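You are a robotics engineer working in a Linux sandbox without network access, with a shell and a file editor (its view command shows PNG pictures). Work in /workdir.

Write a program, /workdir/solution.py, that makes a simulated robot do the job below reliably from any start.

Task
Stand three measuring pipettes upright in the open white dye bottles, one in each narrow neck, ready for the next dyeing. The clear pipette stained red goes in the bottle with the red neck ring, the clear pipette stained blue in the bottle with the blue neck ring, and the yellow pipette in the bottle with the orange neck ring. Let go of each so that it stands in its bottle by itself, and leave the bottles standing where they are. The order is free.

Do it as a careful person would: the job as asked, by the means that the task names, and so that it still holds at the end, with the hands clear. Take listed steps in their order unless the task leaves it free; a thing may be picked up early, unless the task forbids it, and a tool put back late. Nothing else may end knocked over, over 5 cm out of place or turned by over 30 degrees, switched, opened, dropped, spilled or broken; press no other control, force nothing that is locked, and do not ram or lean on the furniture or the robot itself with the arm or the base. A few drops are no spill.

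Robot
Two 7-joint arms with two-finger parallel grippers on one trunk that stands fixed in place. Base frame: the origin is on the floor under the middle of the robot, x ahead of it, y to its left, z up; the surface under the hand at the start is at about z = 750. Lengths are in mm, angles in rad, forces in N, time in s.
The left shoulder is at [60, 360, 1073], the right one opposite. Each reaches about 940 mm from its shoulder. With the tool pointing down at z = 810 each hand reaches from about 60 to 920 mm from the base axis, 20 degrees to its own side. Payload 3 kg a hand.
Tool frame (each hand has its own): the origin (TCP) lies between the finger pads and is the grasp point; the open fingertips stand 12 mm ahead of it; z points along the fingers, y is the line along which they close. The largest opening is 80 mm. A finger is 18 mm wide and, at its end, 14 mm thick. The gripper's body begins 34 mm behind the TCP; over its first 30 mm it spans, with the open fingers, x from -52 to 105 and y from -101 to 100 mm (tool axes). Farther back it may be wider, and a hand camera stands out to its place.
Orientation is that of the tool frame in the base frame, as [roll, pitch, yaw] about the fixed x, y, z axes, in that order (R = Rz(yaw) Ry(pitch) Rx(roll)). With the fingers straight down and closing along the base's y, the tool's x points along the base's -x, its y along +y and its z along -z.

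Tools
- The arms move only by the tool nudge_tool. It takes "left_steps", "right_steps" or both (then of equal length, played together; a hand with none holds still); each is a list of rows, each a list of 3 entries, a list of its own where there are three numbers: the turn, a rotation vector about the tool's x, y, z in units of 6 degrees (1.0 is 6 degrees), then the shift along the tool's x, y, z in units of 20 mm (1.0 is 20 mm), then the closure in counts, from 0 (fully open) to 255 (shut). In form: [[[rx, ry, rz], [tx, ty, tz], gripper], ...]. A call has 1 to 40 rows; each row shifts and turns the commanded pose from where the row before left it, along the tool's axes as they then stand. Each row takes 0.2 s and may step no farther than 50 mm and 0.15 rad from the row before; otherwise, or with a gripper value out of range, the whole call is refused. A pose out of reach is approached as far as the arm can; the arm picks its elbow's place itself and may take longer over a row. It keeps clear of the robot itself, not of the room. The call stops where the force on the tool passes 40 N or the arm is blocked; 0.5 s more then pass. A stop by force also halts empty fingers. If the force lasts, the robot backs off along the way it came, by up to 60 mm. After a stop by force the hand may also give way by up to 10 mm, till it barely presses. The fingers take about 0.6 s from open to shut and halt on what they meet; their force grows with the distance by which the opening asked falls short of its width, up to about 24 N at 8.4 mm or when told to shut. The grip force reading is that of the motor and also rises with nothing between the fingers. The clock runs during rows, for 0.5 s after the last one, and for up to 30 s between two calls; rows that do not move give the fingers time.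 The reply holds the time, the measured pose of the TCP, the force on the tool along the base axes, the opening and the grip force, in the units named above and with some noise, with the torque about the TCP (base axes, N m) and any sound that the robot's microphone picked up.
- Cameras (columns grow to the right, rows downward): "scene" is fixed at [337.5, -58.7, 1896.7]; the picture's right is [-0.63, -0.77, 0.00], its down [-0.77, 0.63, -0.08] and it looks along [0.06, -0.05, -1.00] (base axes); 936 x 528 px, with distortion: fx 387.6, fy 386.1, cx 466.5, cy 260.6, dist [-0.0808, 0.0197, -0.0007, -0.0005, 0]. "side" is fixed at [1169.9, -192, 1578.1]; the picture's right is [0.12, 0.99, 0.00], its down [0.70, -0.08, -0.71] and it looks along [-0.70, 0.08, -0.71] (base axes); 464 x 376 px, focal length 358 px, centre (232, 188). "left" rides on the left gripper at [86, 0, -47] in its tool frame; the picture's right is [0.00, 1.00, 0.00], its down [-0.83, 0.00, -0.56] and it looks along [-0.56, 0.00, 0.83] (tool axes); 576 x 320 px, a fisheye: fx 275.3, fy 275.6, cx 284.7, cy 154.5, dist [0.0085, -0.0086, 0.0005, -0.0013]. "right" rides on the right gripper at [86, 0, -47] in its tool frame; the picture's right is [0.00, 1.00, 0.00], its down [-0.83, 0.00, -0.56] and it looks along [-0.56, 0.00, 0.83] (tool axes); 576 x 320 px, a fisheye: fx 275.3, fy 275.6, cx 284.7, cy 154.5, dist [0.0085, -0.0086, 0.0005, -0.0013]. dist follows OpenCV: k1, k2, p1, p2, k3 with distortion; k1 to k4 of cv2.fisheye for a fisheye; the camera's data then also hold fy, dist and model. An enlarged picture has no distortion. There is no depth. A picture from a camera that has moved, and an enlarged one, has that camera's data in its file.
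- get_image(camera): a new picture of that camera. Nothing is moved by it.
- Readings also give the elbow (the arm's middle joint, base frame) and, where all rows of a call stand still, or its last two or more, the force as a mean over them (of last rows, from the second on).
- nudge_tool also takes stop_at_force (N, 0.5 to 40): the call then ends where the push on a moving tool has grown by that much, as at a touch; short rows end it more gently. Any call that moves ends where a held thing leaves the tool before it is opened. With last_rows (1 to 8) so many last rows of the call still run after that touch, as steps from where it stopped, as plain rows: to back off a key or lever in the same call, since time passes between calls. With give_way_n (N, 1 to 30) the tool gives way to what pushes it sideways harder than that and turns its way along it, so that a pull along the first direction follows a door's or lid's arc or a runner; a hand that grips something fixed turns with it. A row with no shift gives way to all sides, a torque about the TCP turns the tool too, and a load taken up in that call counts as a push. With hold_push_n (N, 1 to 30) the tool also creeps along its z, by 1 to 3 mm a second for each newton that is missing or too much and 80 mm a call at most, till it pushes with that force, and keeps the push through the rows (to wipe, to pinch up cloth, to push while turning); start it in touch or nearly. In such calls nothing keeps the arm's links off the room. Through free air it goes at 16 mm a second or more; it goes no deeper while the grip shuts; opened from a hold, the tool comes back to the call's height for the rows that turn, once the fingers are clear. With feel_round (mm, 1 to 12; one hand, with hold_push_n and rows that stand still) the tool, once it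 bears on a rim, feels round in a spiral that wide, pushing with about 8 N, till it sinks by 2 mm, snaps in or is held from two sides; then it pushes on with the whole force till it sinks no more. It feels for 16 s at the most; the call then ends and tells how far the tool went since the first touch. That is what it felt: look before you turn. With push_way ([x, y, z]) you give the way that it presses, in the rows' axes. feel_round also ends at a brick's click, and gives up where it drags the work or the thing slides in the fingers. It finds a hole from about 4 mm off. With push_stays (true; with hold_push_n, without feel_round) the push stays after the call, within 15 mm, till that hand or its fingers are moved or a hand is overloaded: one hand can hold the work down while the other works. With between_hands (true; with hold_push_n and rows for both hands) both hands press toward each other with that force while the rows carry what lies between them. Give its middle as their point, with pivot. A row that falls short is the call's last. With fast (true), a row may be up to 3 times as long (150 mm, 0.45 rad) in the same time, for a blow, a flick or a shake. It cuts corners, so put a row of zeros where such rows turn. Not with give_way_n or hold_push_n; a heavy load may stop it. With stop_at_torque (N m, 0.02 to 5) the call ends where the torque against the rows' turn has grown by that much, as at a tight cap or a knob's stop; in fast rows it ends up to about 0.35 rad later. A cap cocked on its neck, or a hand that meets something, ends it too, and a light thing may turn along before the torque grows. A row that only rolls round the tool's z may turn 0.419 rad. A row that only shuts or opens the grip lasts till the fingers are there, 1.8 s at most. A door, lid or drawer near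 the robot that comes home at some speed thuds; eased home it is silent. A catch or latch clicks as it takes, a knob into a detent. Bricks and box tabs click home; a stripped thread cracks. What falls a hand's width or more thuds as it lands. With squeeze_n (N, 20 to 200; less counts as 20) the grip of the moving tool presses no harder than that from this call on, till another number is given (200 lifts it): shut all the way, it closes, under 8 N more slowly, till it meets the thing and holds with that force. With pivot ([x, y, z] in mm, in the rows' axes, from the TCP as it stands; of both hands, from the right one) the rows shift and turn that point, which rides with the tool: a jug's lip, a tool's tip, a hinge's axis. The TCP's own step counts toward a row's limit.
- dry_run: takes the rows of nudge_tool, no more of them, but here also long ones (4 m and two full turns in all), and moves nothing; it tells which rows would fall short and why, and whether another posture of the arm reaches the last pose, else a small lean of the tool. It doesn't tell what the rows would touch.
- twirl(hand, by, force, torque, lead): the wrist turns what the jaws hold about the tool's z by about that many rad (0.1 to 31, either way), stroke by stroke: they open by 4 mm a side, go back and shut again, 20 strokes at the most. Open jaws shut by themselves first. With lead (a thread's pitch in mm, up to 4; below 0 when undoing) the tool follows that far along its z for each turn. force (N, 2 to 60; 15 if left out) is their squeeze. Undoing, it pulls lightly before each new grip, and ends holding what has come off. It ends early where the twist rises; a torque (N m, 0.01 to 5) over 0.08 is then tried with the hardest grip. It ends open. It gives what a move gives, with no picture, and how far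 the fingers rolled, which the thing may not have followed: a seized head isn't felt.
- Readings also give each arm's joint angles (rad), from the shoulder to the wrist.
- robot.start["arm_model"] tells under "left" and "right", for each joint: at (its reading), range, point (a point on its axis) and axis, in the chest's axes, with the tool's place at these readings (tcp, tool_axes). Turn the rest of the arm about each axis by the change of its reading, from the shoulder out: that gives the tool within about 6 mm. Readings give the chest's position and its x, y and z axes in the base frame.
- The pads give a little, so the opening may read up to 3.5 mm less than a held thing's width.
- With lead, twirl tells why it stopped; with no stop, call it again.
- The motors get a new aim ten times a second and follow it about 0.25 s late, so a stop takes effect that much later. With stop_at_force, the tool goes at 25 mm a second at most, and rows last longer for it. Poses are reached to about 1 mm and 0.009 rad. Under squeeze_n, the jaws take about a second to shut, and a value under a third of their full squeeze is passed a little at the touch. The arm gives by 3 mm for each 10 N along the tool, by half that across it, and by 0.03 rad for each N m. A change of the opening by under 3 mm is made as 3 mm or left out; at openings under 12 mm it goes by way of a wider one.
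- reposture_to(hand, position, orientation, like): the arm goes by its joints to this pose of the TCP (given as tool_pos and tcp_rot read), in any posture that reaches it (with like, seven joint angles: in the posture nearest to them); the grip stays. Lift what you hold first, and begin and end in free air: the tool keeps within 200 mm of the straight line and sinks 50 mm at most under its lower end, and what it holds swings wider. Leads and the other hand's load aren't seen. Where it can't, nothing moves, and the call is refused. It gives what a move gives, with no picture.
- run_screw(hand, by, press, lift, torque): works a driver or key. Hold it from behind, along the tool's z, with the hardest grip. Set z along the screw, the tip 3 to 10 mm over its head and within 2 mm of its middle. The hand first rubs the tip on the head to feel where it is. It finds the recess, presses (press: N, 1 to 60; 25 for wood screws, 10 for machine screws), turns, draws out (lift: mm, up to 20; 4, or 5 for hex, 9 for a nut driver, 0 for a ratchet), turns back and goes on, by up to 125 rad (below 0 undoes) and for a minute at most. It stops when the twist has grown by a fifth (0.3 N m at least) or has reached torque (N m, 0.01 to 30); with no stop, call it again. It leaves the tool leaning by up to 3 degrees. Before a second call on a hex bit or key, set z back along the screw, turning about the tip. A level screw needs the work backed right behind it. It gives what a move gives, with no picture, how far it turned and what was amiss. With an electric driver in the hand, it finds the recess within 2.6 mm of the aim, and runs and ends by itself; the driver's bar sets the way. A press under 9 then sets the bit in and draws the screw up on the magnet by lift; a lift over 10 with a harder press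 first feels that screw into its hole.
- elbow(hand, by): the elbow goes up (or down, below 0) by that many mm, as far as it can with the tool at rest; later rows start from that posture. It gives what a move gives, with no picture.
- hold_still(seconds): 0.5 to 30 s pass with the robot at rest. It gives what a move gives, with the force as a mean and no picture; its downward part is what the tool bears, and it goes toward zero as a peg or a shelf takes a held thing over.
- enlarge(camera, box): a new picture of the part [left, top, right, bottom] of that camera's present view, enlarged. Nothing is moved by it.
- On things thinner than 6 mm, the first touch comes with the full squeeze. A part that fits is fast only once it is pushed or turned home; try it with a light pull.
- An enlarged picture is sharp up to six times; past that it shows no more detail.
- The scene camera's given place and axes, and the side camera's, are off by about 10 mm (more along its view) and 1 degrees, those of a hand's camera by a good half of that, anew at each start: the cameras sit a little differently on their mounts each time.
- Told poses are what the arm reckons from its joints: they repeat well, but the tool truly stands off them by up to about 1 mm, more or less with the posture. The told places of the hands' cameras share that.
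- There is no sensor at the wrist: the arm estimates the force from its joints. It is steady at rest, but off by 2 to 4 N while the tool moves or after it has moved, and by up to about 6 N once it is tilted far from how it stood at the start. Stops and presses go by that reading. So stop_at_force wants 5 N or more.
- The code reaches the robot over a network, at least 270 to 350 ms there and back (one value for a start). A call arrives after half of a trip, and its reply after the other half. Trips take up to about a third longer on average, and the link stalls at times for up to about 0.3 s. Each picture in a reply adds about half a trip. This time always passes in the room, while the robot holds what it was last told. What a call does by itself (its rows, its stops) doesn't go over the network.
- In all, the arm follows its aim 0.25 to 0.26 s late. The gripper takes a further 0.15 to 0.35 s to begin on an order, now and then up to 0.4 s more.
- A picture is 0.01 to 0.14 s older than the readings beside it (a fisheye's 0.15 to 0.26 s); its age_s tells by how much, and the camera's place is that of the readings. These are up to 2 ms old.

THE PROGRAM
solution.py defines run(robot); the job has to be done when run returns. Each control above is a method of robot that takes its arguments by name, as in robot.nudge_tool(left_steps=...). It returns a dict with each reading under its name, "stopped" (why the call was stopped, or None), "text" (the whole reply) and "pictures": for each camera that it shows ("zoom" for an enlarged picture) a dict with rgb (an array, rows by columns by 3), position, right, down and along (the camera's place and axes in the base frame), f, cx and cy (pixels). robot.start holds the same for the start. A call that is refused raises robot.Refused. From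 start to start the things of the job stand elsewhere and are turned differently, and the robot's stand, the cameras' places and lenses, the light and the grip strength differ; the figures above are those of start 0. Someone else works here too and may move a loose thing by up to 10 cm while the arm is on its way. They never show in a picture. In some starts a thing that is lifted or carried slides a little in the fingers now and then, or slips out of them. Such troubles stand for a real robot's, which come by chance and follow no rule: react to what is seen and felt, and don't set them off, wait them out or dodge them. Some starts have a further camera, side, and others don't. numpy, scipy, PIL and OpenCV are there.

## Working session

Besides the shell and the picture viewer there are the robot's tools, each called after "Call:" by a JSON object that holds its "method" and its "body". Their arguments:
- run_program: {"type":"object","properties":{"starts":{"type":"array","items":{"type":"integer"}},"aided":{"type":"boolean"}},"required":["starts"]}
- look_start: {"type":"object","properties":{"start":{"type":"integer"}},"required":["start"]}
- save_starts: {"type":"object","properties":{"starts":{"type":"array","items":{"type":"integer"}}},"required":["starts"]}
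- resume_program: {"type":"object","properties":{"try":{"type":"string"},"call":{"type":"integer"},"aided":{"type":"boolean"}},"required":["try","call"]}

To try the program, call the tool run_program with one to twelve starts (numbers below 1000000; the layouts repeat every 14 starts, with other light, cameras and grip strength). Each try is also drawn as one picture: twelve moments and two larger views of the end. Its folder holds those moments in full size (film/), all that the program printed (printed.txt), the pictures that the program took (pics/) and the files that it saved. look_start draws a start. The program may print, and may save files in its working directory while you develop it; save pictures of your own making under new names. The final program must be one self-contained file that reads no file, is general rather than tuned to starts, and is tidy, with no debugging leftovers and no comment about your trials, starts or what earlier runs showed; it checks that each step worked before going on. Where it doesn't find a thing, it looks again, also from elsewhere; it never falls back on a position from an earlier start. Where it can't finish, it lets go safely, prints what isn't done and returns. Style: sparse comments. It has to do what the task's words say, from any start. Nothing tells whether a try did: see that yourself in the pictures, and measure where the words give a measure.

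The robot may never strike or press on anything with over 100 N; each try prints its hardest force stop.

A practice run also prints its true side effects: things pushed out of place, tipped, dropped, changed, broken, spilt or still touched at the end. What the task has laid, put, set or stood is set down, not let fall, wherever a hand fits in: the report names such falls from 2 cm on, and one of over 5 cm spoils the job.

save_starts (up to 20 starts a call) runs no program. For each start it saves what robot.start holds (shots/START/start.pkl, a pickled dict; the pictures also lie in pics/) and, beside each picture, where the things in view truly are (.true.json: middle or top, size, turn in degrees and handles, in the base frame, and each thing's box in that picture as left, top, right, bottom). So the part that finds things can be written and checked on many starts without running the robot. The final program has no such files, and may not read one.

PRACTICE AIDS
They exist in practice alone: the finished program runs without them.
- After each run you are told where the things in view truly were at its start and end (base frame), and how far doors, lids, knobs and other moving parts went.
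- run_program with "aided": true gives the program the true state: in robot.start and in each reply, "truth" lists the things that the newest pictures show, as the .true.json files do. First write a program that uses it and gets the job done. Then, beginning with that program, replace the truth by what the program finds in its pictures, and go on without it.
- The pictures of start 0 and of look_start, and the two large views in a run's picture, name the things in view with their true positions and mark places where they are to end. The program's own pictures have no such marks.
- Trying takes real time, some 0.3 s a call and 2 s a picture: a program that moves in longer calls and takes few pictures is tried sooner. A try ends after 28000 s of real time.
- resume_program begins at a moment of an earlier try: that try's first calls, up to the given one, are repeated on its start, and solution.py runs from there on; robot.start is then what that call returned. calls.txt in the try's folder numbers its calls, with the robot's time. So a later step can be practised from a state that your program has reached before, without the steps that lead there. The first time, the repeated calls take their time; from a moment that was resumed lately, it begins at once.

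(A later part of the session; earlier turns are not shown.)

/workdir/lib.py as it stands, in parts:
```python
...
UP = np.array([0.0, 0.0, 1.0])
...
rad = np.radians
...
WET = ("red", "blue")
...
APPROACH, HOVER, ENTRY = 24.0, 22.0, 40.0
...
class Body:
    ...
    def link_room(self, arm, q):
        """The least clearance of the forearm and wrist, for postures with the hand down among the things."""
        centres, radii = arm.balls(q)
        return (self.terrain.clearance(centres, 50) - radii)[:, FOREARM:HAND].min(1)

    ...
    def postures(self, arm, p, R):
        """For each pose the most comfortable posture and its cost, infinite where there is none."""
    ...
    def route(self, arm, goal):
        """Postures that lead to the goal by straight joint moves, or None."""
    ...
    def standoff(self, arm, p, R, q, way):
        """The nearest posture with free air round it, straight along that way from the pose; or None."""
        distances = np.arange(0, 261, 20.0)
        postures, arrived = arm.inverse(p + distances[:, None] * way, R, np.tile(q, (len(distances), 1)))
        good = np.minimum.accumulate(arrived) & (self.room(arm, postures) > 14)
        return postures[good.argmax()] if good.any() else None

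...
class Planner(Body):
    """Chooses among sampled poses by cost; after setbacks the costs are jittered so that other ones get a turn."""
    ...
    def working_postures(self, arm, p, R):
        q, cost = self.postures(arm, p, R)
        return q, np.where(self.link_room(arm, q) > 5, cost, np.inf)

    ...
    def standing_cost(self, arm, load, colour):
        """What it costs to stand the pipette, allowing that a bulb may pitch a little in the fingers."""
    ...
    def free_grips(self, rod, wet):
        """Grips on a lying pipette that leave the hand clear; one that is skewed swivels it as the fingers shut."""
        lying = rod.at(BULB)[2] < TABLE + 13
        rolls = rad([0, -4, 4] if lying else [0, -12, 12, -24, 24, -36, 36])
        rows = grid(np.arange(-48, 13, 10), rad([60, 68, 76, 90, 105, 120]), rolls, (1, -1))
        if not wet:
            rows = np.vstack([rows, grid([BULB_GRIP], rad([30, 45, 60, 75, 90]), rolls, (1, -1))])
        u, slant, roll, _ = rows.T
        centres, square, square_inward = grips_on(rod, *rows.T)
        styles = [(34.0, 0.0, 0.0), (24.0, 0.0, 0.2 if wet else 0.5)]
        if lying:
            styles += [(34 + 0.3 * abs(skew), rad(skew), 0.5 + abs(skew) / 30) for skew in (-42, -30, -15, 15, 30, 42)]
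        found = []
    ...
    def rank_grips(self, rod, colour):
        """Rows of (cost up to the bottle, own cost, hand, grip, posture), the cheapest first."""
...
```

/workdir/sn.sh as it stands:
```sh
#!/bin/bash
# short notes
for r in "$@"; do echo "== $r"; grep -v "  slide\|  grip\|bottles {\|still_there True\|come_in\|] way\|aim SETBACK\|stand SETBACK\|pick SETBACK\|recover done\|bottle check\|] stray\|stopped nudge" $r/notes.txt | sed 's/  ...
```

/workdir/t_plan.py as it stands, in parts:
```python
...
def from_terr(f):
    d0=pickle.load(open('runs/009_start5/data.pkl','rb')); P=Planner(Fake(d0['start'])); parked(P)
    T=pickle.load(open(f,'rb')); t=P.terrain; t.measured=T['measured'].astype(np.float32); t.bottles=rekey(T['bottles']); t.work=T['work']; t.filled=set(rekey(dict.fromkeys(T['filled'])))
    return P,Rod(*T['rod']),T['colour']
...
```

Call:
{"method": "run_program", "body": {"starts": [308,309,310,312,313,318,321,319]}}

```text
start 308: the program ran to its end; ended at 702 s after 255 calls; force stops 0; side effects: none; picture: runs/026_start308/film.png
truly, at the start (base frame, mm): red-stained pipette middle [707.0, -149.0, 801.0], turned 154.0 degrees; dye bottle middle [390.0, -50.0, 808.0], turned 90.0 degrees; blue-stained pipette middle [822.0, -336.0, 800.0], turned 93.0 degrees; dye bottle middle [340.0, -200.0, 808.0], turned 90.0 degrees; yellow pipette middle [316.0, 148.0, 755.0], turned 173.0 degrees; dye bottle middle [370.0, 70.0, 808.0], turned 90.0 degrees; orange-dotted dough ball middle [555.0, -330.0, 774.0], turned 90.0 degrees; orange-flecked dough ball middle [575.0, -418.0, 774.0], turned 90.0 degrees; plastic bowl middle [510.0, -460.0, 780.0], turned 90.0 degrees; blue-patched dough ball middle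 [622.0, -401.0, 775.0], turned 90.0 degrees; split dough ball middle [621.0, -269.0, 774.0], turned 90.0 degrees; scrap of dried leaf middle [358.0, -368.0, 752.0], turned 90.0 degrees; dented dough ball middle [580.0, -529.0, 776.0], turned 90.0 degrees; green pipette middle [587.0, 168.0, 755.0], turned 101.0 degrees; plastic bowl middle [485.0, 150.0, 777.0], turned 90.0 degrees; dark dried chickpea middle [351.0, -471.0, 754.0], turned 90.0 degrees
truly, at the end (base frame, mm): red-stained pipette middle [390.0, -47.0, 828.0], turned -169.0 degrees; dye bottle middle [390.0, -50.0, 808.0], turned 90.0 degrees; blue-stained pipette middle [338.0, -198.0, 831.0], turned -32.0 degrees; dye bottle middle [340.0, -200.0, 808.0], turned 90.0 degrees; yellow pipette middle [370.0, 71.0, 828.0], turned -33.0 degrees; dye bottle middle [370.0, 70.0, 808.0], turned 90.0 degrees; spray bottle middle [340.0, 500.0, 885.0], turned 150.0 degrees; lid middle [320.0, 350.0, 861.0], turned 84.0 degrees
truly, parts that move: red-stained pipette bulb slides from 0 (shut) to 6 (open) mm: -0 at the start, -0 to 6 on the way, -0 at the end; blue-stained pipette bulb slides from 0 (shut) to 6 (open) mm: -0 at the start, -0 to 4.3 on the way, -0 at the end; yellow pipette bulb slides from 0 (shut) to 6 (open) mm: -0 at the start, -0 to 6 on the way, -0 at the end; green pipette bulb slides from 0 (shut) to 6 (open) mm: -0 at the start, -0 to -0 on the way, -0 at the end
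yellow pipette: the left camera finds no place to watch from
yellow pipette: the left camera finds no place to watch from
yellow pipette: the left camera finds no place to watch from

start 309: the program ran to its end; ended at 502 s after 188 calls; force stops 0; side effects: none; picture: runs/026_start309/film.png
truly, at the start (base frame, mm): red-stained pipette middle [807.0, 1.0, 801.0], turned 154.0 degrees; dye bottle middle [490.0, 100.0, 808.0], turned 90.0 degrees; blue-stained pipette middle [922.0, -186.0, 800.0], turned 93.0 degrees; dye bottle middle [440.0, -50.0, 808.0], turned 90.0 degrees; yellow pipette middle [649.0, 183.0, 755.0], turned 4.0 degrees; dye bottle middle [470.0, 220.0, 808.0], turned 90.0 degrees; plastic bowl middle [585.0, 300.0, 777.0], turned 90.0 degrees; lid middle [420.0, 500.0, 861.0], turned 84.0 degrees; lid middle [400.0, 360.0, 758.0], turned 90.0 degrees; lid middle [460.0, 390.0, 758.0], turned 90.0 degrees; lid middle [400.0, 420.0, 758.0], turned 90.0 degrees; plastic bowl middle [575.0, 455.0, 777.0], turned 90.0 degrees; dye bottle middle [420.0, 500.0, 808.0], turned 84.0 degrees; spray bottle trigger middle [472.0, 632.0, 975.0], turned to -0.0 degrees (shut 0.0, open 20.0); green pipette middle [687.0, 318.0, 755.0], turned 101.0 degrees; orange-dotted dough ball middle [655.0, -180.0, 774.0], turned 90.0 degrees
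truly, at the end (base frame, mm): red-stained pipette middle [492.0, 100.0, 828.0], turned -88.0 degrees; dye bottle middle [490.0, 100.0, 808.0], turned 90.0 degrees; blue-stained pipette middle [442.0, -46.0, 833.0], turned -51.0 degrees; dye bottle middle [440.0, -50.0, 808.0], turned 90.0 degrees; yellow pipette middle [469.0, 226.0, 827.0], turned -81.0 degrees; dye bottle middle [470.0, 220.0, 808.0], turned 90.0 degrees; spray bottle trigger middle [472.0, 632.0, 975.0], turned to -0.0 degrees (shut 0.0, open 20.0); lid middle [420.0, 500.0, 861.0], turned 84.0 degrees; spray bottle middle [440.0, 650.0, 885.0], turned 150.0 degrees; unopened bag of flour middle [415.0, -690.0, 834.0], turned 82.0 degrees; dye bottle middle [420.0, 500.0, 808.0], turned 84.0 degrees
truly, parts that move: spray bottle trigger turns from 0 (shut) to 20 (open) degrees: -0 at the start, -0 to -0 on the way, -0 at the end; red-stained pipette bulb slides from 0 (shut) to 6 (open) mm: -0 at the start, -0 to 6 on the way, -0 at the end; blue-stained pipette bulb slides from 0 (shut) to 6 (open) mm: -0 at the start, -0 to 1.7 on the way, -0 at the end; yellow pipette bulb slides from 0 (shut) to 6 (open) mm: -0 at the start, -0 to 6 on the way, -0 at the end; green pipette bulb slides from 0 (shut) to 6 (open) mm: -0 at the start, -0 to -0 on the way, -0 at the end; kitchen scale tare button slides from 0 (shut) to 2 (open) mm: -0 at the start, -0 to -0 on the way, -0 at the end

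start 310: the program ran to its end; ended at 530 s after 192 calls; force stops 0; side effects: none; picture: runs/026_start310/film.png
truly, at the start (base frame, mm): red-stained pipette middle [757.0, 2.0, 801.0], turned 154.0 degrees; dye bottle middle [440.0, 100.0, 808.0], turned 90.0 degrees; blue-stained pipette middle [872.0, -185.0, 800.0], turned 93.0 degrees; dye bottle middle [390.0, -50.0, 808.0], turned 90.0 degrees; yellow pipette middle [579.0, 213.0, 755.0], turned -177.0 degrees; dye bottle middle [420.0, 220.0, 808.0], turned 90.0 degrees; lid middle [370.0, 500.0, 861.0], turned 84.0 degrees; spray bottle trigger middle [421.0, 632.0, 975.0], turned to -0.0 degrees (shut 0.0, open 20.0); plastic bowl middle [535.0, 300.0, 777.0], turned 90.0 degrees; lid middle [410.0, 390.0, 758.0], turned 90.0 degrees; plastic bowl middle [560.0, -310.0, 780.0], turned 90.0 degrees; plastic bowl middle [525.0, 455.0, 777.0], turned 90.0 degrees; lid middle [350.0, 360.0, 758.0], turned 90.0 degrees; orange-dotted dough ball middle [605.0, -180.0, 774.0], turned 90.0 degrees; dye bottle middle [370.0, 500.0, 808.0], turned 84.0 degrees; orange-flecked dough ball middle [625.0, -268.0, 774.0], turned 90.0 degrees
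truly, at the end (base frame, mm): red-stained pipette middle [442.0, 102.0, 828.0], turned -25.0 degrees; dye bottle middle [440.0, 100.0, 808.0], turned 90.0 degrees; blue-stained pipette middle [389.0, -46.0, 831.0], turned -61.0 degrees; dye bottle middle [390.0, -50.0, 808.0], turned 90.0 degrees; yellow pipette middle [419.0, 221.0, 828.0], turned -13.0 degrees; dye bottle middle [420.0, 220.0, 808.0], turned 90.0 degrees; spray bottle trigger middle [421.0, 632.0, 975.0], turned to -0.0 degrees (shut 0.0, open 20.0); lid middle [370.0, 500.0, 861.0], turned 84.0 degrees; spray bottle middle [390.0, 650.0, 885.0], turned 150.0 degrees; unopened bag of flour middle [365.0, -690.0, 834.0], turned 82.0 degrees; dye bottle middle [370.0, 500.0, 808.0], turned 84.0 degrees
truly, parts that move: spray bottle trigger turns from 0 (shut) to 20 (open) degrees: -0 at the start, -0 to -0 on the way, -0 at the end; red-stained pipette bulb slides from 0 (shut) to 6 (open) mm: -0 at the start, -0 to 6 on the way, -0 at the end; blue-stained pipette bulb slides from 0 (shut) to 6 (open) mm: -0 at the start, -0 to 6 on the way, -0 at the end; yellow pipette bulb slides from 0 (shut) to 6 (open) mm: -0 at the start, -0 to -0 on the way, -0 at the end; green pipette bulb slides from 0 (shut) to 6 (open) mm: -0 at the start, -0 to -0 on the way, -0 at the end

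start 312: the program ran to its end; ended at 525 s after 186 calls; force stops 0; side effects: none; picture: runs/026_start312/film.png
truly, at the start (base frame, mm): red-stained pipette middle [757.0, 2.0, 801.0], turned 154.0 degrees; dye bottle middle [440.0, 100.0, 808.0], turned 90.0 degrees; blue-stained pipette middle [872.0, -185.0, 800.0], turned 93.0 degrees; dye bottle middle [390.0, -50.0, 808.0], turned 90.0 degrees; yellow pipette middle [581.0, 192.0, 755.0], turned -169.0 degrees; dye bottle middle [420.0, 220.0, 808.0], turned 90.0 degrees; plastic bowl middle [535.0, 300.0, 777.0], turned 90.0 degrees; orange-dotted dough ball middle [605.0, -180.0, 774.0], turned 90.0 degrees; lid middle [370.0, 500.0, 861.0], turned 84.0 degrees; green pipette middle [637.0, 318.0, 755.0], turned 101.0 degrees; split dough ball middle [671.0, -119.0, 774.0], turned 90.0 degrees; lid middle [410.0, 390.0, 758.0], turned 90.0 degrees; orange-flecked dough ball middle [625.0, -268.0, 774.0], turned 90.0 degrees; plastic bowl middle [525.0, 455.0, 777.0], turned 90.0 degrees; blue-patched dough ball middle [672.0, -251.0, 775.0], turned 90.0 degrees; lid middle [350.0, 360.0, 758.0], turned 90.0 degrees
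truly, at the end (base frame, mm): red-stained pipette middle [443.0, 103.0, 828.0], turned -5.0 degrees; dye bottle middle [440.0, 100.0, 808.0], turned 90.0 degrees; blue-stained pipette middle [391.0, -45.0, 830.0], turned -87.0 degrees; dye bottle middle [390.0, -50.0, 808.0], turned 90.0 degrees; yellow pipette middle [420.0, 221.0, 828.0], turned -110.0 degrees; dye bottle middle [420.0, 220.0, 808.0], turned 90.0 degrees; spray bottle trigger middle [421.0, 632.0, 975.0], turned to -0.0 degrees (shut 0.0, open 20.0); lid middle [370.0, 500.0, 861.0], turned 84.0 degrees; spray bottle middle [390.0, 650.0, 885.0], turned 150.0 degrees; unopened bag of flour middle [365.0, -690.0, 834.0], turned 82.0 degrees; dye bottle middle [370.0, 500.0, 808.0], turned 84.0 degrees
truly, parts that move: spray bottle trigger turns from 0 (shut) to 20 (open) degrees: -0 at the start, -0 to -0 on the way, -0 at the end; yellow pipette bulb slides from 0 (shut) to 6 (open) mm: -0 at the start, -0 to 6 on the way, -0 at the end; red-stained pipette bulb slides from 0 (shut) to 6 (open) mm: -0 at the start, -0 to 6 on the way, -0 at the end; blue-stained pipette bulb slides from 0 (shut) to 6 (open) mm: -0 at the start, -0 to 6 on the way, -0 at the end; green pipette bulb slides from 0 (shut) to 6 (open) mm: -0 at the start, -0 to -0 on the way, -0 at the end

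start 313: the program ran to its end; ended at 519 s after 189 calls; force stops 0; side effects: none; picture: runs/026_start313/film.png
truly, at the start (base frame, mm): red-stained pipette middle [707.0, -48.0, 801.0], turned 154.0 degrees; dye bottle middle [390.0, 50.0, 808.0], turned 90.0 degrees; blue-stained pipette middle [822.0, -235.0, 800.0], turned 93.0 degrees; dye bottle middle [340.0, -100.0, 808.0], turned 90.0 degrees; yellow pipette middle [315.0, 48.0, 755.0], turned -92.0 degrees; dye bottle middle [370.0, 170.0, 808.0], turned 90.0 degrees; green pipette middle [587.0, 268.0, 755.0], turned 101.0 degrees; green pipette bulb middle [573.0, 320.0, 757.0], slid to -0.0 (shut 0.0, open 6.0); plastic bowl middle [485.0, 250.0, 777.0], turned 90.0 degrees; dye brush middle [732.0, 295.0, 756.0], turned -95.0 degrees; plastic bowl middle [475.0, 405.0, 777.0], turned 90.0 degrees; blue-patched dough ball middle [622.0, -301.0, 775.0], turned 90.0 degrees; split dough ball middle [621.0, -169.0, 774.0], turned 90.0 degrees; orange-dotted dough ball middle [555.0, -230.0, 774.0], turned 90.0 degrees; orange-flecked dough ball middle [575.0, -318.0, 774.0], turned 90.0 degrees; all-blue dough ball middle [774.0, -232.0, 775.0], turned 90.0 degrees
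truly, at the end (base frame, mm): red-stained pipette middle [391.0, 53.0, 828.0], turned 92.0 degrees; dye bottle middle [390.0, 50.0, 808.0], turned 90.0 degrees; blue-stained pipette middle [340.0, -101.0, 831.0], turned 50.0 degrees; dye bottle middle [340.0, -100.0, 808.0], turned 90.0 degrees; yellow pipette middle [366.0, 174.0, 827.0], turned -45.0 degrees; dye bottle middle [370.0, 170.0, 808.0], turned 90.0 degrees; lid middle [320.0, 450.0, 861.0], turned 84.0 degrees; spray bottle middle [340.0, 600.0, 885.0], turned 150.0 degrees
truly, parts that move: green pipette bulb slides from 0 (shut) to 6 (open) mm: -0 at the start, -0 to -0 on the way, -0 at the end; yellow pipette bulb slides from 0 (shut) to 6 (open) mm: -0 at the start, -0 to 6 on the way, -0 at the end; red-stained pipette bulb slides from 0 (shut) to 6 (open) mm: -0 at the start, -0 to 6 on the way, -0 at the end; blue-stained pipette bulb slides from 0 (shut) to 6 (open) mm: -0 at the start, -0 to 6 on the way, -0 at the end

start 318: the program ran to its end; ended at 574 s after 202 calls; force stops 0; side effects: none; picture: runs/026_start318/film.png
truly, at the start (base frame, mm): red-stained pipette middle [807.0, 2.0, 801.0], turned 154.0 degrees; dye bottle middle [490.0, 100.0, 808.0], turned 90.0 degrees; blue-stained pipette middle [922.0, -185.0, 800.0], turned 93.0 degrees; dye bottle middle [440.0, -50.0, 808.0], turned 90.0 degrees; yellow pipette middle [654.0, 183.0, 755.0], turned 1.0 degrees; dye bottle middle [470.0, 220.0, 808.0], turned 90.0 degrees; orange-dotted dough ball middle [655.0, -180.0, 774.0], turned 90.0 degrees; spray bottle trigger middle [471.0, 632.0, 975.0], turned to -0.0 degrees (shut 0.0, open 20.0); plastic bowl middle [610.0, -310.0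, 780.0], turned 90.0 degrees; orange-flecked dough ball middle [675.0, -268.0, 774.0], turned 90.0 degrees; lid middle [420.0, 500.0, 861.0], turned 84.0 degrees; plastic bowl middle [585.0, 300.0, 777.0], turned 90.0 degrees; blue-patched dough ball middle [722.0, -251.0, 775.0], turned 90.0 degrees; split dough ball middle [721.0, -119.0, 774.0], turned 90.0 degrees; plastic bowl middle [575.0, 455.0, 777.0], turned 90.0 degrees; scrap of dried leaf middle [458.0, -218.0, 752.0], turned 90.0 degrees
truly, at the end (base frame, mm): red-stained pipette middle [492.0, 101.0, 828.0], turned -95.0 degrees; dye bottle middle [490.0, 100.0, 808.0], turned 90.0 degrees; blue-stained pipette middle [437.0, -47.0, 832.0], turned -26.0 degrees; dye bottle middle [440.0, -50.0, 808.0], turned 90.0 degrees; yellow pipette middle [469.0, 225.0, 828.0], turned 151.0 degrees; dye bottle middle [470.0, 220.0, 808.0], turned 90.0 degrees; spray bottle trigger middle [471.0, 632.0, 975.0], turned to -0.0 degrees (shut 0.0, open 20.0); lid middle [420.0, 500.0, 861.0], turned 84.0 degrees; spray bottle middle [440.0, 650.0, 885.0], turned 150.0 degrees; unopened bag of flour middle [415.0, -690.0, 834.0], turned 82.0 degrees; dye bottle middle [420.0, 500.0, 808.0], turned 84.0 degrees
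truly, parts that move: spray bottle trigger turns from 0 (shut) to 20 (open) degrees: -0 at the start, -0 to -0 on the way, -0 at the end; yellow pipette bulb slides from 0 (shut) to 6 (open) mm: -0 at the start, -0 to 6 on the way, -0 at the end; red-stained pipette bulb slides from 0 (shut) to 6 (open) mm: -0 at the start, -0 to 6 on the way, -0 at the end; green pipette bulb slides from 0 (shut) to 6 (open) mm: -0 at the start, -0 to -0 on the way, -0 at the end; blue-stained pipette bulb slides from 0 (shut) to 6 (open) mm: -0 at the start, -0 to 2.7 on the way, -0 at the end; kitchen scale tare button slides from 0 (shut) to 2 (open) mm: -0 at the start, -0 to -0 on the way, -0 at the end
red pipette: neither hand finds room for a grip on the pipette

start 321: the program ran to its end; ended at 575 s after 200 calls; force stops 0; side effects: none; picture: runs/026_start321/film.png
truly, at the start (base frame, mm): red-stained pipette middle [807.0, 1.0, 801.0], turned 154.0 degrees; dye bottle middle [490.0, 100.0, 808.0], turned 90.0 degrees; blue-stained pipette middle [922.0, -186.0, 800.0], turned 93.0 degrees; dye bottle middle [440.0, -50.0, 808.0], turned 90.0 degrees; yellow pipette middle [736.0, 221.0, 755.0], turned 0.0 degrees; dye bottle middle [470.0, 220.0, 808.0], turned 90.0 degrees; plastic bowl middle [585.0, 300.0, 777.0], turned 90.0 degrees; orange-dotted dough ball middle [655.0, -180.0, 774.0], turned 90.0 degrees; scrap of dried leaf middle [458.0, -218.0, 752.0], turned 90.0 degrees; plastic bowl middle [610.0, -310.0, 780.0], turned 90.0 degrees; green pipette middle [687.0, 318.0, 755.0], turned 101.0 degrees; dark dried chickpea middle [463.0, -302.0, 753.0], turned 90.0 degrees; orange-flecked dough ball middle [675.0, -268.0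, 774.0], turned 90.0 degrees; dark dried chickpea middle [451.0, -321.0, 754.0], turned 90.0 degrees; lid middle [420.0, 500.0, 861.0], turned 84.0 degrees; lid middle [460.0, 390.0, 758.0], turned 90.0 degrees
truly, at the end (base frame, mm): red-stained pipette middle [492.0, 102.0, 828.0], turned -2.0 degrees; dye bottle middle [490.0, 100.0, 808.0], turned 90.0 degrees; blue-stained pipette middle [439.0, -47.0, 832.0], turned -32.0 degrees; dye bottle middle [440.0, -50.0, 808.0], turned 90.0 degrees; yellow pipette middle [469.0, 225.0, 827.0], turned -76.0 degrees; dye bottle middle [470.0, 220.0, 808.0], turned 90.0 degrees; lid middle [420.0, 500.0, 861.0], turned 84.0 degrees; spray bottle middle [440.0, 650.0, 885.0], turned 150.0 degrees; dye bottle middle [420.0, 500.0, 808.0], turned 84.0 degrees; unopened bag of flour middle [415.0, -690.0, 834.0], turned 82.0 degrees
truly, parts that move: red-stained pipette bulb slides from 0 (shut) to 6 (open) mm: -0 at the start, -0 to 6 on the way, -0 at the end; yellow pipette bulb slides from 0 (shut) to 6 (open) mm: -0 at the start, -0 to 6 on the way, -0 at the end; green pipette bulb slides from 0 (shut) to 6 (open) mm: -0 at the start, -0 to -0 on the way, -0 at the end; blue-stained pipette bulb slides from 0 (shut) to 6 (open) mm: -0 at the start, -0 to 1.9 on the way, -0 at the end; spray bottle trigger turns from 0 (shut) to 20 (open) degrees: -0 at the start, -0 to -0 on the way, -0 at the end; kitchen scale tare button slides from 0 (shut) to 2 (open) mm: -0 at the start, -0 to -0 on the way, -0 at the end
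red pipette: neither hand finds room for a grip on the pipette

start 319: the program ran to its end; ended at 511 s after 189 calls; force stops 0; side effects: none; picture: runs/026_start319/film.png
truly, at the start (base frame, mm): red-stained pipette middle [707.0, 1.0, 801.0], turned 154.0 degrees; dye bottle middle [390.0, 100.0, 808.0], turned 90.0 degrees; blue-stained pipette middle [822.0, -186.0, 800.0], turned 93.0 degrees; dye bottle middle [340.0, -50.0, 808.0], turned 90.0 degrees; yellow pipette middle [503.0, 195.0, 755.0], turned 14.0 degrees; dye bottle middle [370.0, 220.0, 808.0], turned 90.0 degrees; orange-dotted dough ball middle [555.0, -180.0, 774.0], turned 90.0 degrees; split dough ball middle [621.0, -119.0, 774.0], turned 90.0 degrees; spray bottle trigger middle [372.0, 632.0, 975.0], turned to -0.0 degrees (shut 0.0, open 20.0); orange-flecked dough ball middle [575.0, -268.0, 774.0], turned 90.0 degrees; plastic bowl middle [485.0, 300.0, 777.0], turned 90.0 degrees; lid middle [320.0, 500.0, 861.0], turned 84.0 degrees; blue-patched dough ball middle [622.0, -251.0, 775.0], turned 90.0 degrees; plastic bowl middle [510.0, -310.0, 780.0], turned 90.0 degrees; scrap of dried leaf middle [358.0, -218.0, 752.0], turned 90.0 degrees; plastic bowl middle [475.0, 455.0, 777.0], turned 90.0 degrees
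truly, at the end (base frame, mm): red-stained pipette middle [392.0, 102.0, 828.0], turned 5.0 degrees; dye bottle middle [390.0, 100.0, 808.0], turned 90.0 degrees; blue-stained pipette middle [337.0, -47.0, 830.0], turned -31.0 degrees; dye bottle middle [340.0, -50.0, 808.0], turned 90.0 degrees; yellow pipette middle [374.0, 224.0, 827.0], turned -151.0 degrees; dye bottle middle [370.0, 220.0, 808.0], turned 90.0 degrees; spray bottle trigger middle [372.0, 632.0, 975.0], turned to -0.0 degrees (shut 0.0, open 20.0); lid middle [320.0, 500.0, 861.0], turned 84.0 degrees; spray bottle middle [340.0, 650.0, 885.0], turned 150.0 degrees
truly, parts that move: spray bottle trigger turns from 0 (shut) to 20 (open) degrees: -0 at the start, -0 to -0 on the way, -0 at the end; red-stained pipette bulb slides from 0 (shut) to 6 (open) mm: -0 at the start, -0 to 6 on the way, -0 at the end; blue-stained pipette bulb slides from 0 (shut) to 6 (open) mm: -0 at the start, -0 to 6 on the way, -0 at the end; yellow pipette bulb slides from 0 (shut) to 6 (open) mm: -0 at the start, -0 to 6 on the way, -0 at the end; green pipette bulb slides from 0 (shut) to 6 (open) mm: -0 at the start, -0 to -0 on the way, -0 at the end
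```

```bash
cd /workdir; ./sn.sh runs/026_start308 | head -32; for s in 318 321; do ./sn.sh runs/026_start$s | sed -n '1p;/stand done yellow/,/stand done red/p'; done; ./sn.sh runs/026_start309 | grep plan_grip; grep -h REFUSED runs/026*/notes.txt | cut -c1-330; sed -n 40,70p t_plan.py
```

```text
== runs/026_start308
[ 22   39s] find_rods 12s 10 0.67 [586. 168. 754.] [0.0, 0.0, 0.0] | 0.62 [316. 147. 755.] [0.0, 0.0, 1.0] | 0.58 [ 706. -149.  801.] [0.88, 0.0, 0.0] | 0.46 [ 820. -334.
[ 22   39s] survey done
[ 34   88s] find_rods 15s 6 0.74 [317. 147. 754.] [0.0, 0.0, 1.0]
[ 36  118s] plan_grip 1s right u=56 a=75 flip=-1 roll=0 open=34 cost 0.91 [261.2 153.2 764. ] 1.04 m=[316.5 146.7 754.5] a=[-0.993, 0.116, 0.034]
[ 46  143s] pick done yellow
[ 49  153s] hover right 0s cost 0.78 depth 110.0 z [0.48, -0.84, -0.26]
[ 49  153s]   go failed left
[ 49  153s]   go failed left
[ 49  153s] watch SETBACK the left camera finds no place to watch from
[ 53  165s] hover right 0s cost 0.32 depth 110.0 z [0.48, -0.84, -0.26]
[ 53  165s]   go failed left
[ 53  165s]   go failed left
[ 53  165s] watch SETBACK the left camera finds no place to watch from
[ 58  178s] hover right 0s cost 0.31 depth 110.0 z [0.48, -0.84, -0.26]
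[ 58  178s]   go failed left
[ 58  178s]   go failed left
[ 58  178s] watch SETBACK the left camera finds no place to watch from
[ 65  218s] put_down done yellow
[ 78  240s] find_rods 12s 6 0.62 [ 706. -149.  801.] [0.98, 0.0, 0.0] | 0.48 [ 820. -334.  800.] [0.0, 0.7, 0.0]
[ 79  265s] plan_grip 5s right u=-18 a=76 flip=1 roll=-0 open=24 cost 0.83 [ 723.1 -157.3  798.3] 0.91 m=[ 706.4 -149.1  800.6] a=[-0.822, 0.407, 0.398]
[ 88  291s] pick done red
[ 91  298s] hover right 1s cost 1.66 depth 40.0 z [-0.69, 0.69, -0.24]
[ 95  304s] fit_load 0.3s right 0.44 m=[-18.   -0.9  -0.1] a=[-0.968, 0.007, -0.25] shift 1.8 w 6.7
[109  336s] hand_over done red
[112  343s] stand done red
[127  374s] find_rods 12s 6 0.58 [ 821. -334.  799.] [0.0, 0.77, 0.0]
[129  403s] plan_grip 7s right u=-18 a=76 flip=1 roll=-0 open=34 cost 0.06 [ 821.7 -352.3  803.9] 0.81 m=[ 820.7 -334.3  798.9] a=[-0.055, 0.998, 0.002]
[138  430s] pick done blue
[141  438s] hover right 0s cost 3.19 depth 33.4 z [-0.84, 0.49, -0.24]
[147  447s] fit_load 0.3s right 0.40 m=[-17.2  -0.3  -1.4] a=[-0.971, -0.001, -0.24] shift 2.6 w 7.0
[160  477s] hand_over done blue
== runs/026_start318
[ 66  189s] stand done yellow
[ 82  223s] find_rods 9s 6 0.65 [806.   2. 801.] [0.92, 0.0, 0.0] | 0.53 [ 921. -183.  799.] [0.0, 0.67, 0.0]
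[ 84  249s] plan_grip SETBACK neither hand finds room for a grip on the pipette
[ 97  274s] find_rods 9s 6 0.63 [806.   2. 802.] [0.97, 0.0, 0.0] | 0.43 [ 921. -183.  800.] [0.0, 0.64, 0.0]
[ 99  301s] plan_grip 2s right u=-18 a=60 flip=1 roll=-11 open=24 cost 2.48 [823.9  -8.7 803.9] 0.92 m=[806.4   2.3 801.9] a=[-0.823, 0.404, 0.399]
[108  328s] pick done red
[111  334s] hover right 0s cost 3.20 depth 39.2 z [-0.61, 0.61, -0.5]
[116  344s] fit_load 0.3s right 0.39 m=[-17.9  -1.6   0.9] a=[-0.866, -0.003, -0.5] shift 3.5 w 6.7
[130  378s] hand_over done red
[133  385s] stand done red
== runs/026_start321
[ 64  190s] stand done yellow
[ 80  223s] find_rods 8s 6 0.66 [807.   0. 801.] [0.94, 0.0, 0.0] | 0.53 [ 922. -185.  800.] [0.0, 0.84, 0.0]
[ 82  248s] plan_grip SETBACK neither hand finds room for a grip on the pipette
[ 95  280s] find_rods 11s 6 0.67 [807.   0. 801.] [0.97, 0.0, 0.0] | 0.50 [ 922. -185.  800.] [0.0, 0.68, 0.0]
[ 97  308s] plan_grip 1s right u=-18 a=60 flip=1 roll=-11 open=24 cost 2.29 [825.1 -11.2 804. ] 0.96 m=[8.073e+02 3.000e-01 8.007e+02] a=[-0.822, 0.407, 0.399]
[106  332s] pick done red
[109  339s] hover right 1s cost 2.88 depth 39.2 z [-0.75, 0.43, -0.5]
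[114  349s] fit_load 0.3s right 0.41 m=[-20.6  -1.7   1.1] a=[-0.863, -0.021, -0.505] shift 3.5 w 6.8
[128  381s] hand_over done red
[131  389s] stand done red
[ 35  112s] plan_grip 1s left u=56 a=75 flip=-1 roll=-0 open=34 cost 1.32 [704.9 187.7 764.2] 0.99 m=[649.3 184.1 754.9] a=[0.997, 0.065, 0.031]
[ 84  245s] plan_grip 2s right u=-18 a=60 flip=1 roll=-11 open=24 cost 2.59 [824.3 -10.9 803.9] 0.96 m=[8.068e+02 2.000e-01 8.017e+02] a=[-0.821, 0.406, 0.402]
[133  378s] plan_grip 4s right u=-28 a=76 flip=1 roll=-36 open=34 cost 2.88 [ 917.4 -212.3  807.3] 0.85 m=[ 920.9 -184.1  800.5] a=[-0.053, 0.999, 0.002]
[221  629s]   REFUSED reposture_to it found no way there; nothing moved {'position': [279.28, 191.44, 1184.15], 'like': [0.7, -0.66, -0.07, 2.35, 0.04, 1.79, 0.38]} from [1.243, -0.298, 0.134, 2.512, -0.637, 1.332, 0.84] [0.695, 0.949, 0.176, 0.96, 0.368, 2.468, 0.51] left
[146  421s]   REFUSED reposture_to it found no way there; nothing moved {'position': [269.07, 69.63, 1020.77], 'like': [0.68, -0.18, 0.05, 2.41, 0.41, 1.49, -0.47]} from [1.37, 0.021, 0.136, 2.103, -0.613, 1.428, 1.689] [0.339, 0.583, 0.101, 1.974, 0.78, 2.023, 0.436] left
        L.append('%s %s %s'%(run[-7:],n[:4],describe(P,r,c)))
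    return '\n'.join(L)
def from_terr(f):
    d0=pickle.load(open('runs/009_start5/data.pkl','rb')); P=Planner(Fake(d0['start'])); parked(P)
    T=pickle.load(open(f,'rb')); t=P.terrain; t.measured=T['measured'].astype(np.float32); t.bottles=rekey(T['bottles']); t.work=T['work']; t.filled=set(rekey(dict.fromkeys(T['filled'])))
    return P,Rod(*T['rod']),T['colour']
def two(f):
    cv2.setNumThreads(1)
    P,r,c=from_terr(f); return '%s %s %s'%(f[5:],c,describe(P,r,c,LAY))
LAY='lay' in sys.argv
if __name__=='__main__':
    import multiprocessing as mp
    F=[a for a in sys.argv[1:] if a!='lay']
    with mp.Pool(2) as p:
        for s in (p.imap(two,F) if F else p.imap(one,RUNS)): print(s,flush=True)
```

```bash
cd /workdir; export OMP_NUM_THREADS=1 OPENBLAS_NUM_THREADS=1; ls runs/026_start3{08,09,18,21}/terr*; cat > t_far.py <<'E'
from t_plan import *
for f in sys.argv[1:]:
    P,r,c=from_terr(f)
    G=P.free_grips(r,c in WET)
    print(f,c,r.middle,r.axis,len(G))
    for arm in P.arms.values():
        p,R=np.array([g.p for g in G]),np.array([g.R for g in G])
        q,c0=P.postures(arm,p,R); lr=P.link_room(arm,q)
        print(' ',arm.side,'reach',np.isfinite(c0).sum(),'with link room',(np.isfinite(c0)&(lr>5)).sum())
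    import collections
    print('  kinds',sorted(collections.Counter((int(g.kind[0]),int(round(np.degrees(g.kind[1]))),int(g.kind[2])) for g in G).items()))
    for tot,cost,arm,g,q in P.rank_grips(r,c)[:8]:
        arm.load=g.load; po=P.standoff(arm,g.p-APPROACH*g.inward,g.R,q,UP); ro=po is not None and P.route(arm,po) is not None; arm.load=None
        print('   %.2f %.2f'%(tot,cost),arm.side,int(g.kind[0]),round(np.degrees(g.kind[1])),g.kind[2],'roll %.0f'%np.degrees(np.arcsin(g.R[2,1])),g.opening,'q3 %.2f'%q[3],'standoff',po is not None,'route',ro)
E
python t_far.py runs/026_start318/terr_083.pkl runs/026_start318/terr_098.pkl runs/026_start321/terr_081.pkl 2>&1 | cut -c1-400
```

```text
runs/026_start308/terr_034.pkl
runs/026_start308/terr_078.pkl
runs/026_start308/terr_127.pkl
runs/026_start308/terr_200.pkl
runs/026_start309/terr_034.pkl
runs/026_start309/terr_082.pkl
runs/026_start309/terr_131.pkl
runs/026_start318/terr_035.pkl
runs/026_start318/terr_082.pkl
runs/026_start318/terr_097.pkl
runs/026_start318/terr_148.pkl
runs/026_start321/terr_035.pkl
runs/026_start321/terr_080.pkl
runs/026_start321/terr_095.pkl
runs/026_start321/terr_146.pkl
Traceback (most recent call last):
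  File "/workdir/t_far.py", line 3, in <module>
    P,r,c=from_terr(f)
          ~~~~~~~~~^^^
  File "/workdir/t_plan.py", line 44, in from_terr
    T=pickle.load(open(f,'rb')); t=P.terrain; t.measured=T['measured'].astype(np.float32); t.bottles=rekey(T['bottles']); t.work=T['work']; t.filled=set(rekey(dict.fromkeys(T['filled'])))
                  ~~~~^^^^^^^^
FileNotFoundError: [Errno 2] No such file or directory: 'runs/026_start318/terr_083.pkl'
```

```bash
cd /workdir; export OMP_NUM_THREADS=1 OPENBLAS_NUM_THREADS=1; python t_far.py runs/026_start318/terr_082.pkl runs/026_start318/terr_097.pkl runs/026_start321/terr_080.pkl runs/026_start318/terr_148.pkl 2>&1 | cut -c1-500
```

```text
runs/026_start318/terr_082.pkl red [806.19   2.   800.98] [-0.82  0.41  0.4 ] 43
  left reach 4 with link room 4
  right reach 0 with link room 0
  kinds [((-38, 60, 1), 3), ((-38, 68, -1), 1), ((-38, 68, 1), 3), ((-38, 76, -1), 2), ((-38, 76, 1), 2), ((-28, 60, 1), 2), ((-28, 68, -1), 2), ((-28, 68, 1), 2), ((-28, 76, -1), 2), ((-28, 76, 1), 2), ((-28, 90, 1), 2), ((-8, 60, -1), 2), ((-8, 60, 1), 2), ((-8, 68, -1), 2), ((-8, 68, 1), 2), ((-8, 76, -1), 2), ((-8, 76, 1), 2), ((2, 60, -1), 1), ((2, 60, 1), 1), ((2, 76, -1), 1), ((2, 76, 1), 1), ((12, 60, -1), 2), ((12, 60, 1), 2)]
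   8.71 3.88 left 12 60 1.0 roll 11 34.0 q3 0.73 standoff False route False
   8.99 4.17 left 12 60 1.0 roll 11 24.0 q3 0.73 standoff False route False
   inf 3.72 left 12 60 -1.0 roll -11 34.0 q3 0.73 standoff False route False
   inf 4.01 left 12 60 -1.0 roll -11 24.0 q3 0.73 standoff False route False
runs/026_start318/terr_097.pkl red [806.43   2.26 801.87] [-0.82  0.4   0.4 ] 100
  left reach 2 with link room 2
  right reach 4 with link room 4
  kinds [((-48, 60, 1), 1), ((-38, 60, 1), 3), ((-38, 68, -1), 1), ((-38, 68, 1), 3), ((-38, 76, -1), 3), ((-38, 76, 1), 3), ((-28, 60, 1), 2), ((-28, 68, -1), 2), ((-28, 68, 1), 4), ((-28, 76, -1), 4), ((-28, 76, 1), 4), ((-28, 90, 1), 3), ((-18, 60, 1), 4), ((-18, 68, -1), 5), ((-18, 68, 1), 5), ((-18, 76, -1), 5), ((-18, 76, 1), 5), ((-18, 90, -1), 2), ((-18, 90, 1), 5), ((-8, 60, -1), 2), ((-8, 60, 1), 2), ((-8, 68, -1), 4), ((-8, 68, 1), 4), ((-8, 76, -1), 3), ((-8, 76, 1), 3), ((-8, 90, -1
   8.44 3.79 right -18 60 1.0 roll -11 24.0 q3 0.68 standoff True route True
   8.50 3.85 right -18 60 1.0 roll -11 34.0 q3 0.68 standoff True route True
   8.97 4.19 left 12 60 1.0 roll 11 24.0 q3 0.74 standoff False route False
   inf 3.70 right -8 60 -1.0 roll 11 24.0 q3 0.81 standoff True route True
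   inf 3.73 right -8 60 1.0 roll -11 24.0 q3 0.81 standoff True route True
   inf 4.03 left 12 60 -1.0 roll -11 24.0 q3 0.73 standoff False route False
runs/026_start321/terr_080.pkl red [807.5    0.24 801.32] [-0.82  0.41  0.4 ] 119
  left reach 4 with link room 4
  right reach 0 with link room 0
  kinds [((-38, 60, 1), 3), ((-38, 68, -1), 1), ((-38, 68, 1), 3), ((-38, 76, -1), 3), ((-38, 76, 1), 3), ((-38, 90, 1), 1), ((-28, 60, 1), 4), ((-28, 68, -1), 3), ((-28, 68, 1), 3), ((-28, 76, -1), 4), ((-28, 76, 1), 4), ((-28, 90, 1), 2), ((-18, 60, 1), 4), ((-18, 68, -1), 4), ((-18, 68, 1), 4), ((-18, 76, -1), 4), ((-18, 76, 1), 4), ((-18, 90, -1), 4), ((-18, 90, 1), 4), ((-8, 60, -1), 3), ((-8, 60, 1), 3), ((-8, 68, -1), 6), ((-8, 68, 1), 6), ((-8, 76, -1), 3), ((-8, 76, 1), 3), ((-8, 90, -1
   8.65 3.58 left 12 60 1.0 roll 11 24.0 q3 0.71 standoff False route False
   9.06 3.99 left 12 60 1.0 roll 22 24.0 q3 0.73 standoff False route False
   inf 3.38 left 12 60 -1.0 roll -11 24.0 q3 0.72 standoff False route False
   inf 3.77 left 12 60 -1.0 roll -22 24.0 q3 0.73 standoff False route False
runs/026_start318/terr_148.pkl blue [ 920.82 -183.68  800.63] [-0.06  1.   -0.  ] 438
  left reach 0 with link room 0
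  right reach 40 with link room 23
  kinds [((-48, 60, 1), 2), ((-48, 68, 1), 7), ((-48, 76, -1), 8), ((-48, 76, 1), 8), ((-48, 90, -1), 5), ((-48, 90, 1), 5), ((-48, 105, -1), 6), ((-48, 120, -1), 6), ((-38, 68, -1), 2), ((-38, 68, 1), 10), ((-38, 76, -1), 9), ((-38, 76, 1), 9), ((-38, 90, -1), 11), ((-38, 90, 1), 11), ((-38, 105, -1), 9), ((-38, 105, 1), 9), ((-38, 120, -1), 6), ((-28, 68, 1), 8), ((-28, 76, -1), 9), ((-28, 76, 1), 9), ((-28, 90, -1), 9), ((-28, 90, 1), 9), ((-28, 105, -1), 8), ((-28, 105, 1), 8), ((-28, 120, -
   8.28 3.50 right -28 76 1.0 roll -36 34.0 q3 0.90 standoff True route True
   8.37 3.85 right -18 76 1.0 roll -36 34.0 q3 0.88 standoff True route True
   8.95 3.66 right -18 90 1.0 roll -36 34.0 q3 0.98 standoff True route True
   9.57 4.53 right -38 68 1.0 roll -36 34.0 q3 0.85 standoff True route True
   9.78 4.73 right -38 68 1.0 roll -36 24.0 q3 0.86 standoff True route True
   9.83 4.66 right -28 76 -1.0 roll 36 34.0 q3 0.89 standoff True route True
   10.44 5.03 right -38 76 -1.0 roll 36 24.0 q3 0.93 standoff True route True
   inf 3.04 right -38 90 1.0 roll -24 34.0 q3 0.64 standoff True route True
```

```bash
cd /workdir; export OMP_NUM_THREADS=1 OPENBLAS_NUM_THREADS=1; cat > t_far2.py <<'E'
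from t_plan import *
import inspect, textwrap
s=textwrap.dedent(inspect.getsource(Planner.free_grips))
s=s.replace('[0, -12, 12, -24, 24, -36, 36]','np.arange(-36,37,6)').replace('np.arange(-48, 13, 10), rad([60, 68, 76, 90, 105, 120])','np.arange(-48, 13, 5), rad([40,46,52,56,60,64,68,76])')
exec(s,lib.__dict__); Planner.free_grips=lib.free_grips
for f in sys.argv[1:]:
    P,r,c=from_terr(f); t=time.time()
    G=P.free_grips(r,c in WET)
    print(f,c,len(G),'%.1fs'%(time.time()-t))
    rows=[]; memo={}
    for arm in P.arms.values():
        p,R=np.array([g.p for g in G]),np.array([g.R for g in G])
        q,c0=P.working_postures(arm,p,R)
        for i in np.nonzero(np.isfinite(c0))[0]:
            g=G[i]; k=arm.side,g.kind
            if k not in memo: memo[k]=P.standing_cost(arm,g.load,c)
            arm.load=g.load; po=P.standoff(arm,g.p-APPROACH*g.inward,g.R,q[i],UP); arm.load=None
            rows.append((c0[i]+g.cost+memo[k],arm.side,int(g.kind[0]),round(np.degrees(g.kind[1])),int(g.kind[2]),round(np.degrees(np.arcsin(g.R[2,1]))),g.opening,round(float(g.cost),1),round(float(q[i][3]),2),po is not None))
    rows.sort(); ok=[x for x in rows if np.isfinite(x[0]) and x[-1]]
    print(' reach',len(rows),'ok',len(ok),'kinds ok',sorted({x[1:5] for x in ok}))
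    for x in ok[:5]: print('   %.2f'%x[0],*x[1:])
    print('  no standing',sorted({k[0][0]+' %d %d %d'%(k[1][0],round(np.degrees(k[1][1])),k[1][2]) for k,v in memo.items() if v==np.inf}))
E
python t_far2.py runs/026_start318/terr_082.pkl runs/026_start309/terr_082.pkl > v/o1.txt & python t_far2.py runs/026_start321/terr_080.pkl runs/026_start318/terr_097.pkl; wait; cat v/o1.txt
```

```text
runs/026_start321/terr_080.pkl red 637 1.1s
 reach 101 ok 3 kinds ok [('left', 12, 56, 1), ('right', -28, 56, 1), ('right', -13, 60, 1)]
   7.85 left 12 56 1 6 34.0 2.2 0.91 True
   8.71 right -13 60 1 -11 24.0 2.8 0.76 True
   9.18 right -28 56 1 -11 24.0 2.8 0.69 True
  no standing ['l -3 40 -1', 'l -3 46 -1', 'l -3 56 -1', 'l -3 56 1', 'l 12 40 -1', 'l 12 46 -1', 'l 12 52 -1', 'l 12 56 -1', 'l 12 60 -1', 'l 2 40 -1', 'l 2 46 -1', 'l 2 52 -1', 'l 2 56 -1', 'l 2 56 1', 'l 7 40 -1', 'l 7 46 -1', 'l 7 52 -1', 'l 7 56 -1', 'l 7 56 1', 'l 7 60 -1', 'l 7 60 1', 'r -13 56 1', 'r -3 40 -1', 'r 12 40 -1', 'r 12 46 -1', 'r 2 40 -1', 'r 2 46 -1', 'r 2 52 -1', 'r 7 40 -1']
runs/026_start318/terr_097.pkl red 503 1.1s
 reach 49 ok 5 kinds ok [('right', -18, 60, 1), ('right', -13, 68, 1), ('right', -8, 64, 1), ('right', -3, 64, 1)]
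   7.37 right -13 68 1 -16 24.0 2.9 0.76 True
   7.78 right -3 64 1 -16 24.0 3.1 0.95 True
   8.18 right -8 64 1 -11 24.0 2.7 0.68 True
   8.37 right -18 60 1 -11 24.0 2.5 0.68 True
   8.43 right -18 60 1 -11 34.0 2.5 0.68 True
  no standing ['l -3 40 -1', 'l -3 46 -1', 'l -3 56 1', 'l 12 46 -1', 'l 12 60 -1', 'l 2 40 -1', 'l 2 46 -1', 'l 2 52 -1', 'l 2 56 -1', 'l 7 46 -1', 'l 7 52 -1', 'l 7 56 -1', 'l 7 60 -1', 'r -13 60 1', 'r -13 68 -1', 'r -3 40 -1', 'r -3 46 -1', 'r -3 56 1', 'r -3 64 -1', 'r -8 56 1', 'r -8 60 -1', 'r -8 60 1', 'r -8 64 -1', 'r 2 40 -1']
runs/026_start318/terr_082.pkl red 317 0.9s
 reach 58 ok 3 kinds ok [('left', 12, 56, 1), ('right', -13, 60, 1)]
   8.34 right -13 60 1 -11 24.0 2.6 0.76 True
   8.39 left 12 56 1 11 34.0 2.8 0.92 True
   8.59 left 12 56 1 11 24.0 3.0 0.92 True
  no standing ['l -3 40 -1', 'l -3 46 -1', 'l -3 56 1', 'l 12 46 -1', 'l 12 52 -1', 'l 12 56 -1', 'l 12 60 -1', 'l 2 40 -1', 'l 2 46 -1', 'l 2 52 -1', 'l 2 56 -1', 'l 2 56 1', 'l 7 40 -1', 'l 7 46 -1', 'l 7 52 -1', 'l 7 56 -1', 'l 7 56 1', 'r -3 40 -1', 'r -3 46 -1', 'r -3 56 1', 'r 2 40 -1', 'r 2 46 -1', 'r 2 52 -1', 'r 7 40 -1']
runs/026_start309/terr_082.pkl red 299 0.9s
 reach 66 ok 9 kinds ok [('right', -33, 56, 1), ('right', -33, 60, 1), ('right', -28, 60, 1), ('right', -28, 64, 1), ('right', -23, 56, 1), ('right', -18, 56, 1), ('right', -18, 60, 1), ('right', -8, 64, 1)]
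   7.89 right -8 64 1 -11 24.0 2.5 0.68 True
   8.19 right -28 60 1 -16 24.0 2.5 0.81 True
   8.32 right -23 56 1 -11 24.0 2.2 0.76 True
   8.38 right -18 60 1 -11 24.0 2.6 0.69 True
   8.42 right -28 64 1 -16 24.0 2.8 0.7 True
  no standing ['l -3 40 -1', 'l 12 40 -1', 'l 12 46 -1', 'l 12 52 -1', 'l 12 56 -1', 'l 12 60 -1', 'l 2 40 -1', 'l 2 46 -1', 'l 2 52 -1', 'l 2 56 -1', 'l 2 56 1', 'l 7 40 -1', 'l 7 46 -1', 'l 7 52 -1', 'l 7 56 -1', 'l 7 56 1', 'r -3 40 -1', 'r -8 64 -1', 'r 12 40 -1', 'r 2 40 -1', 'r 2 46 -1', 'r 2 52 -1', 'r 7 40 -1']
```

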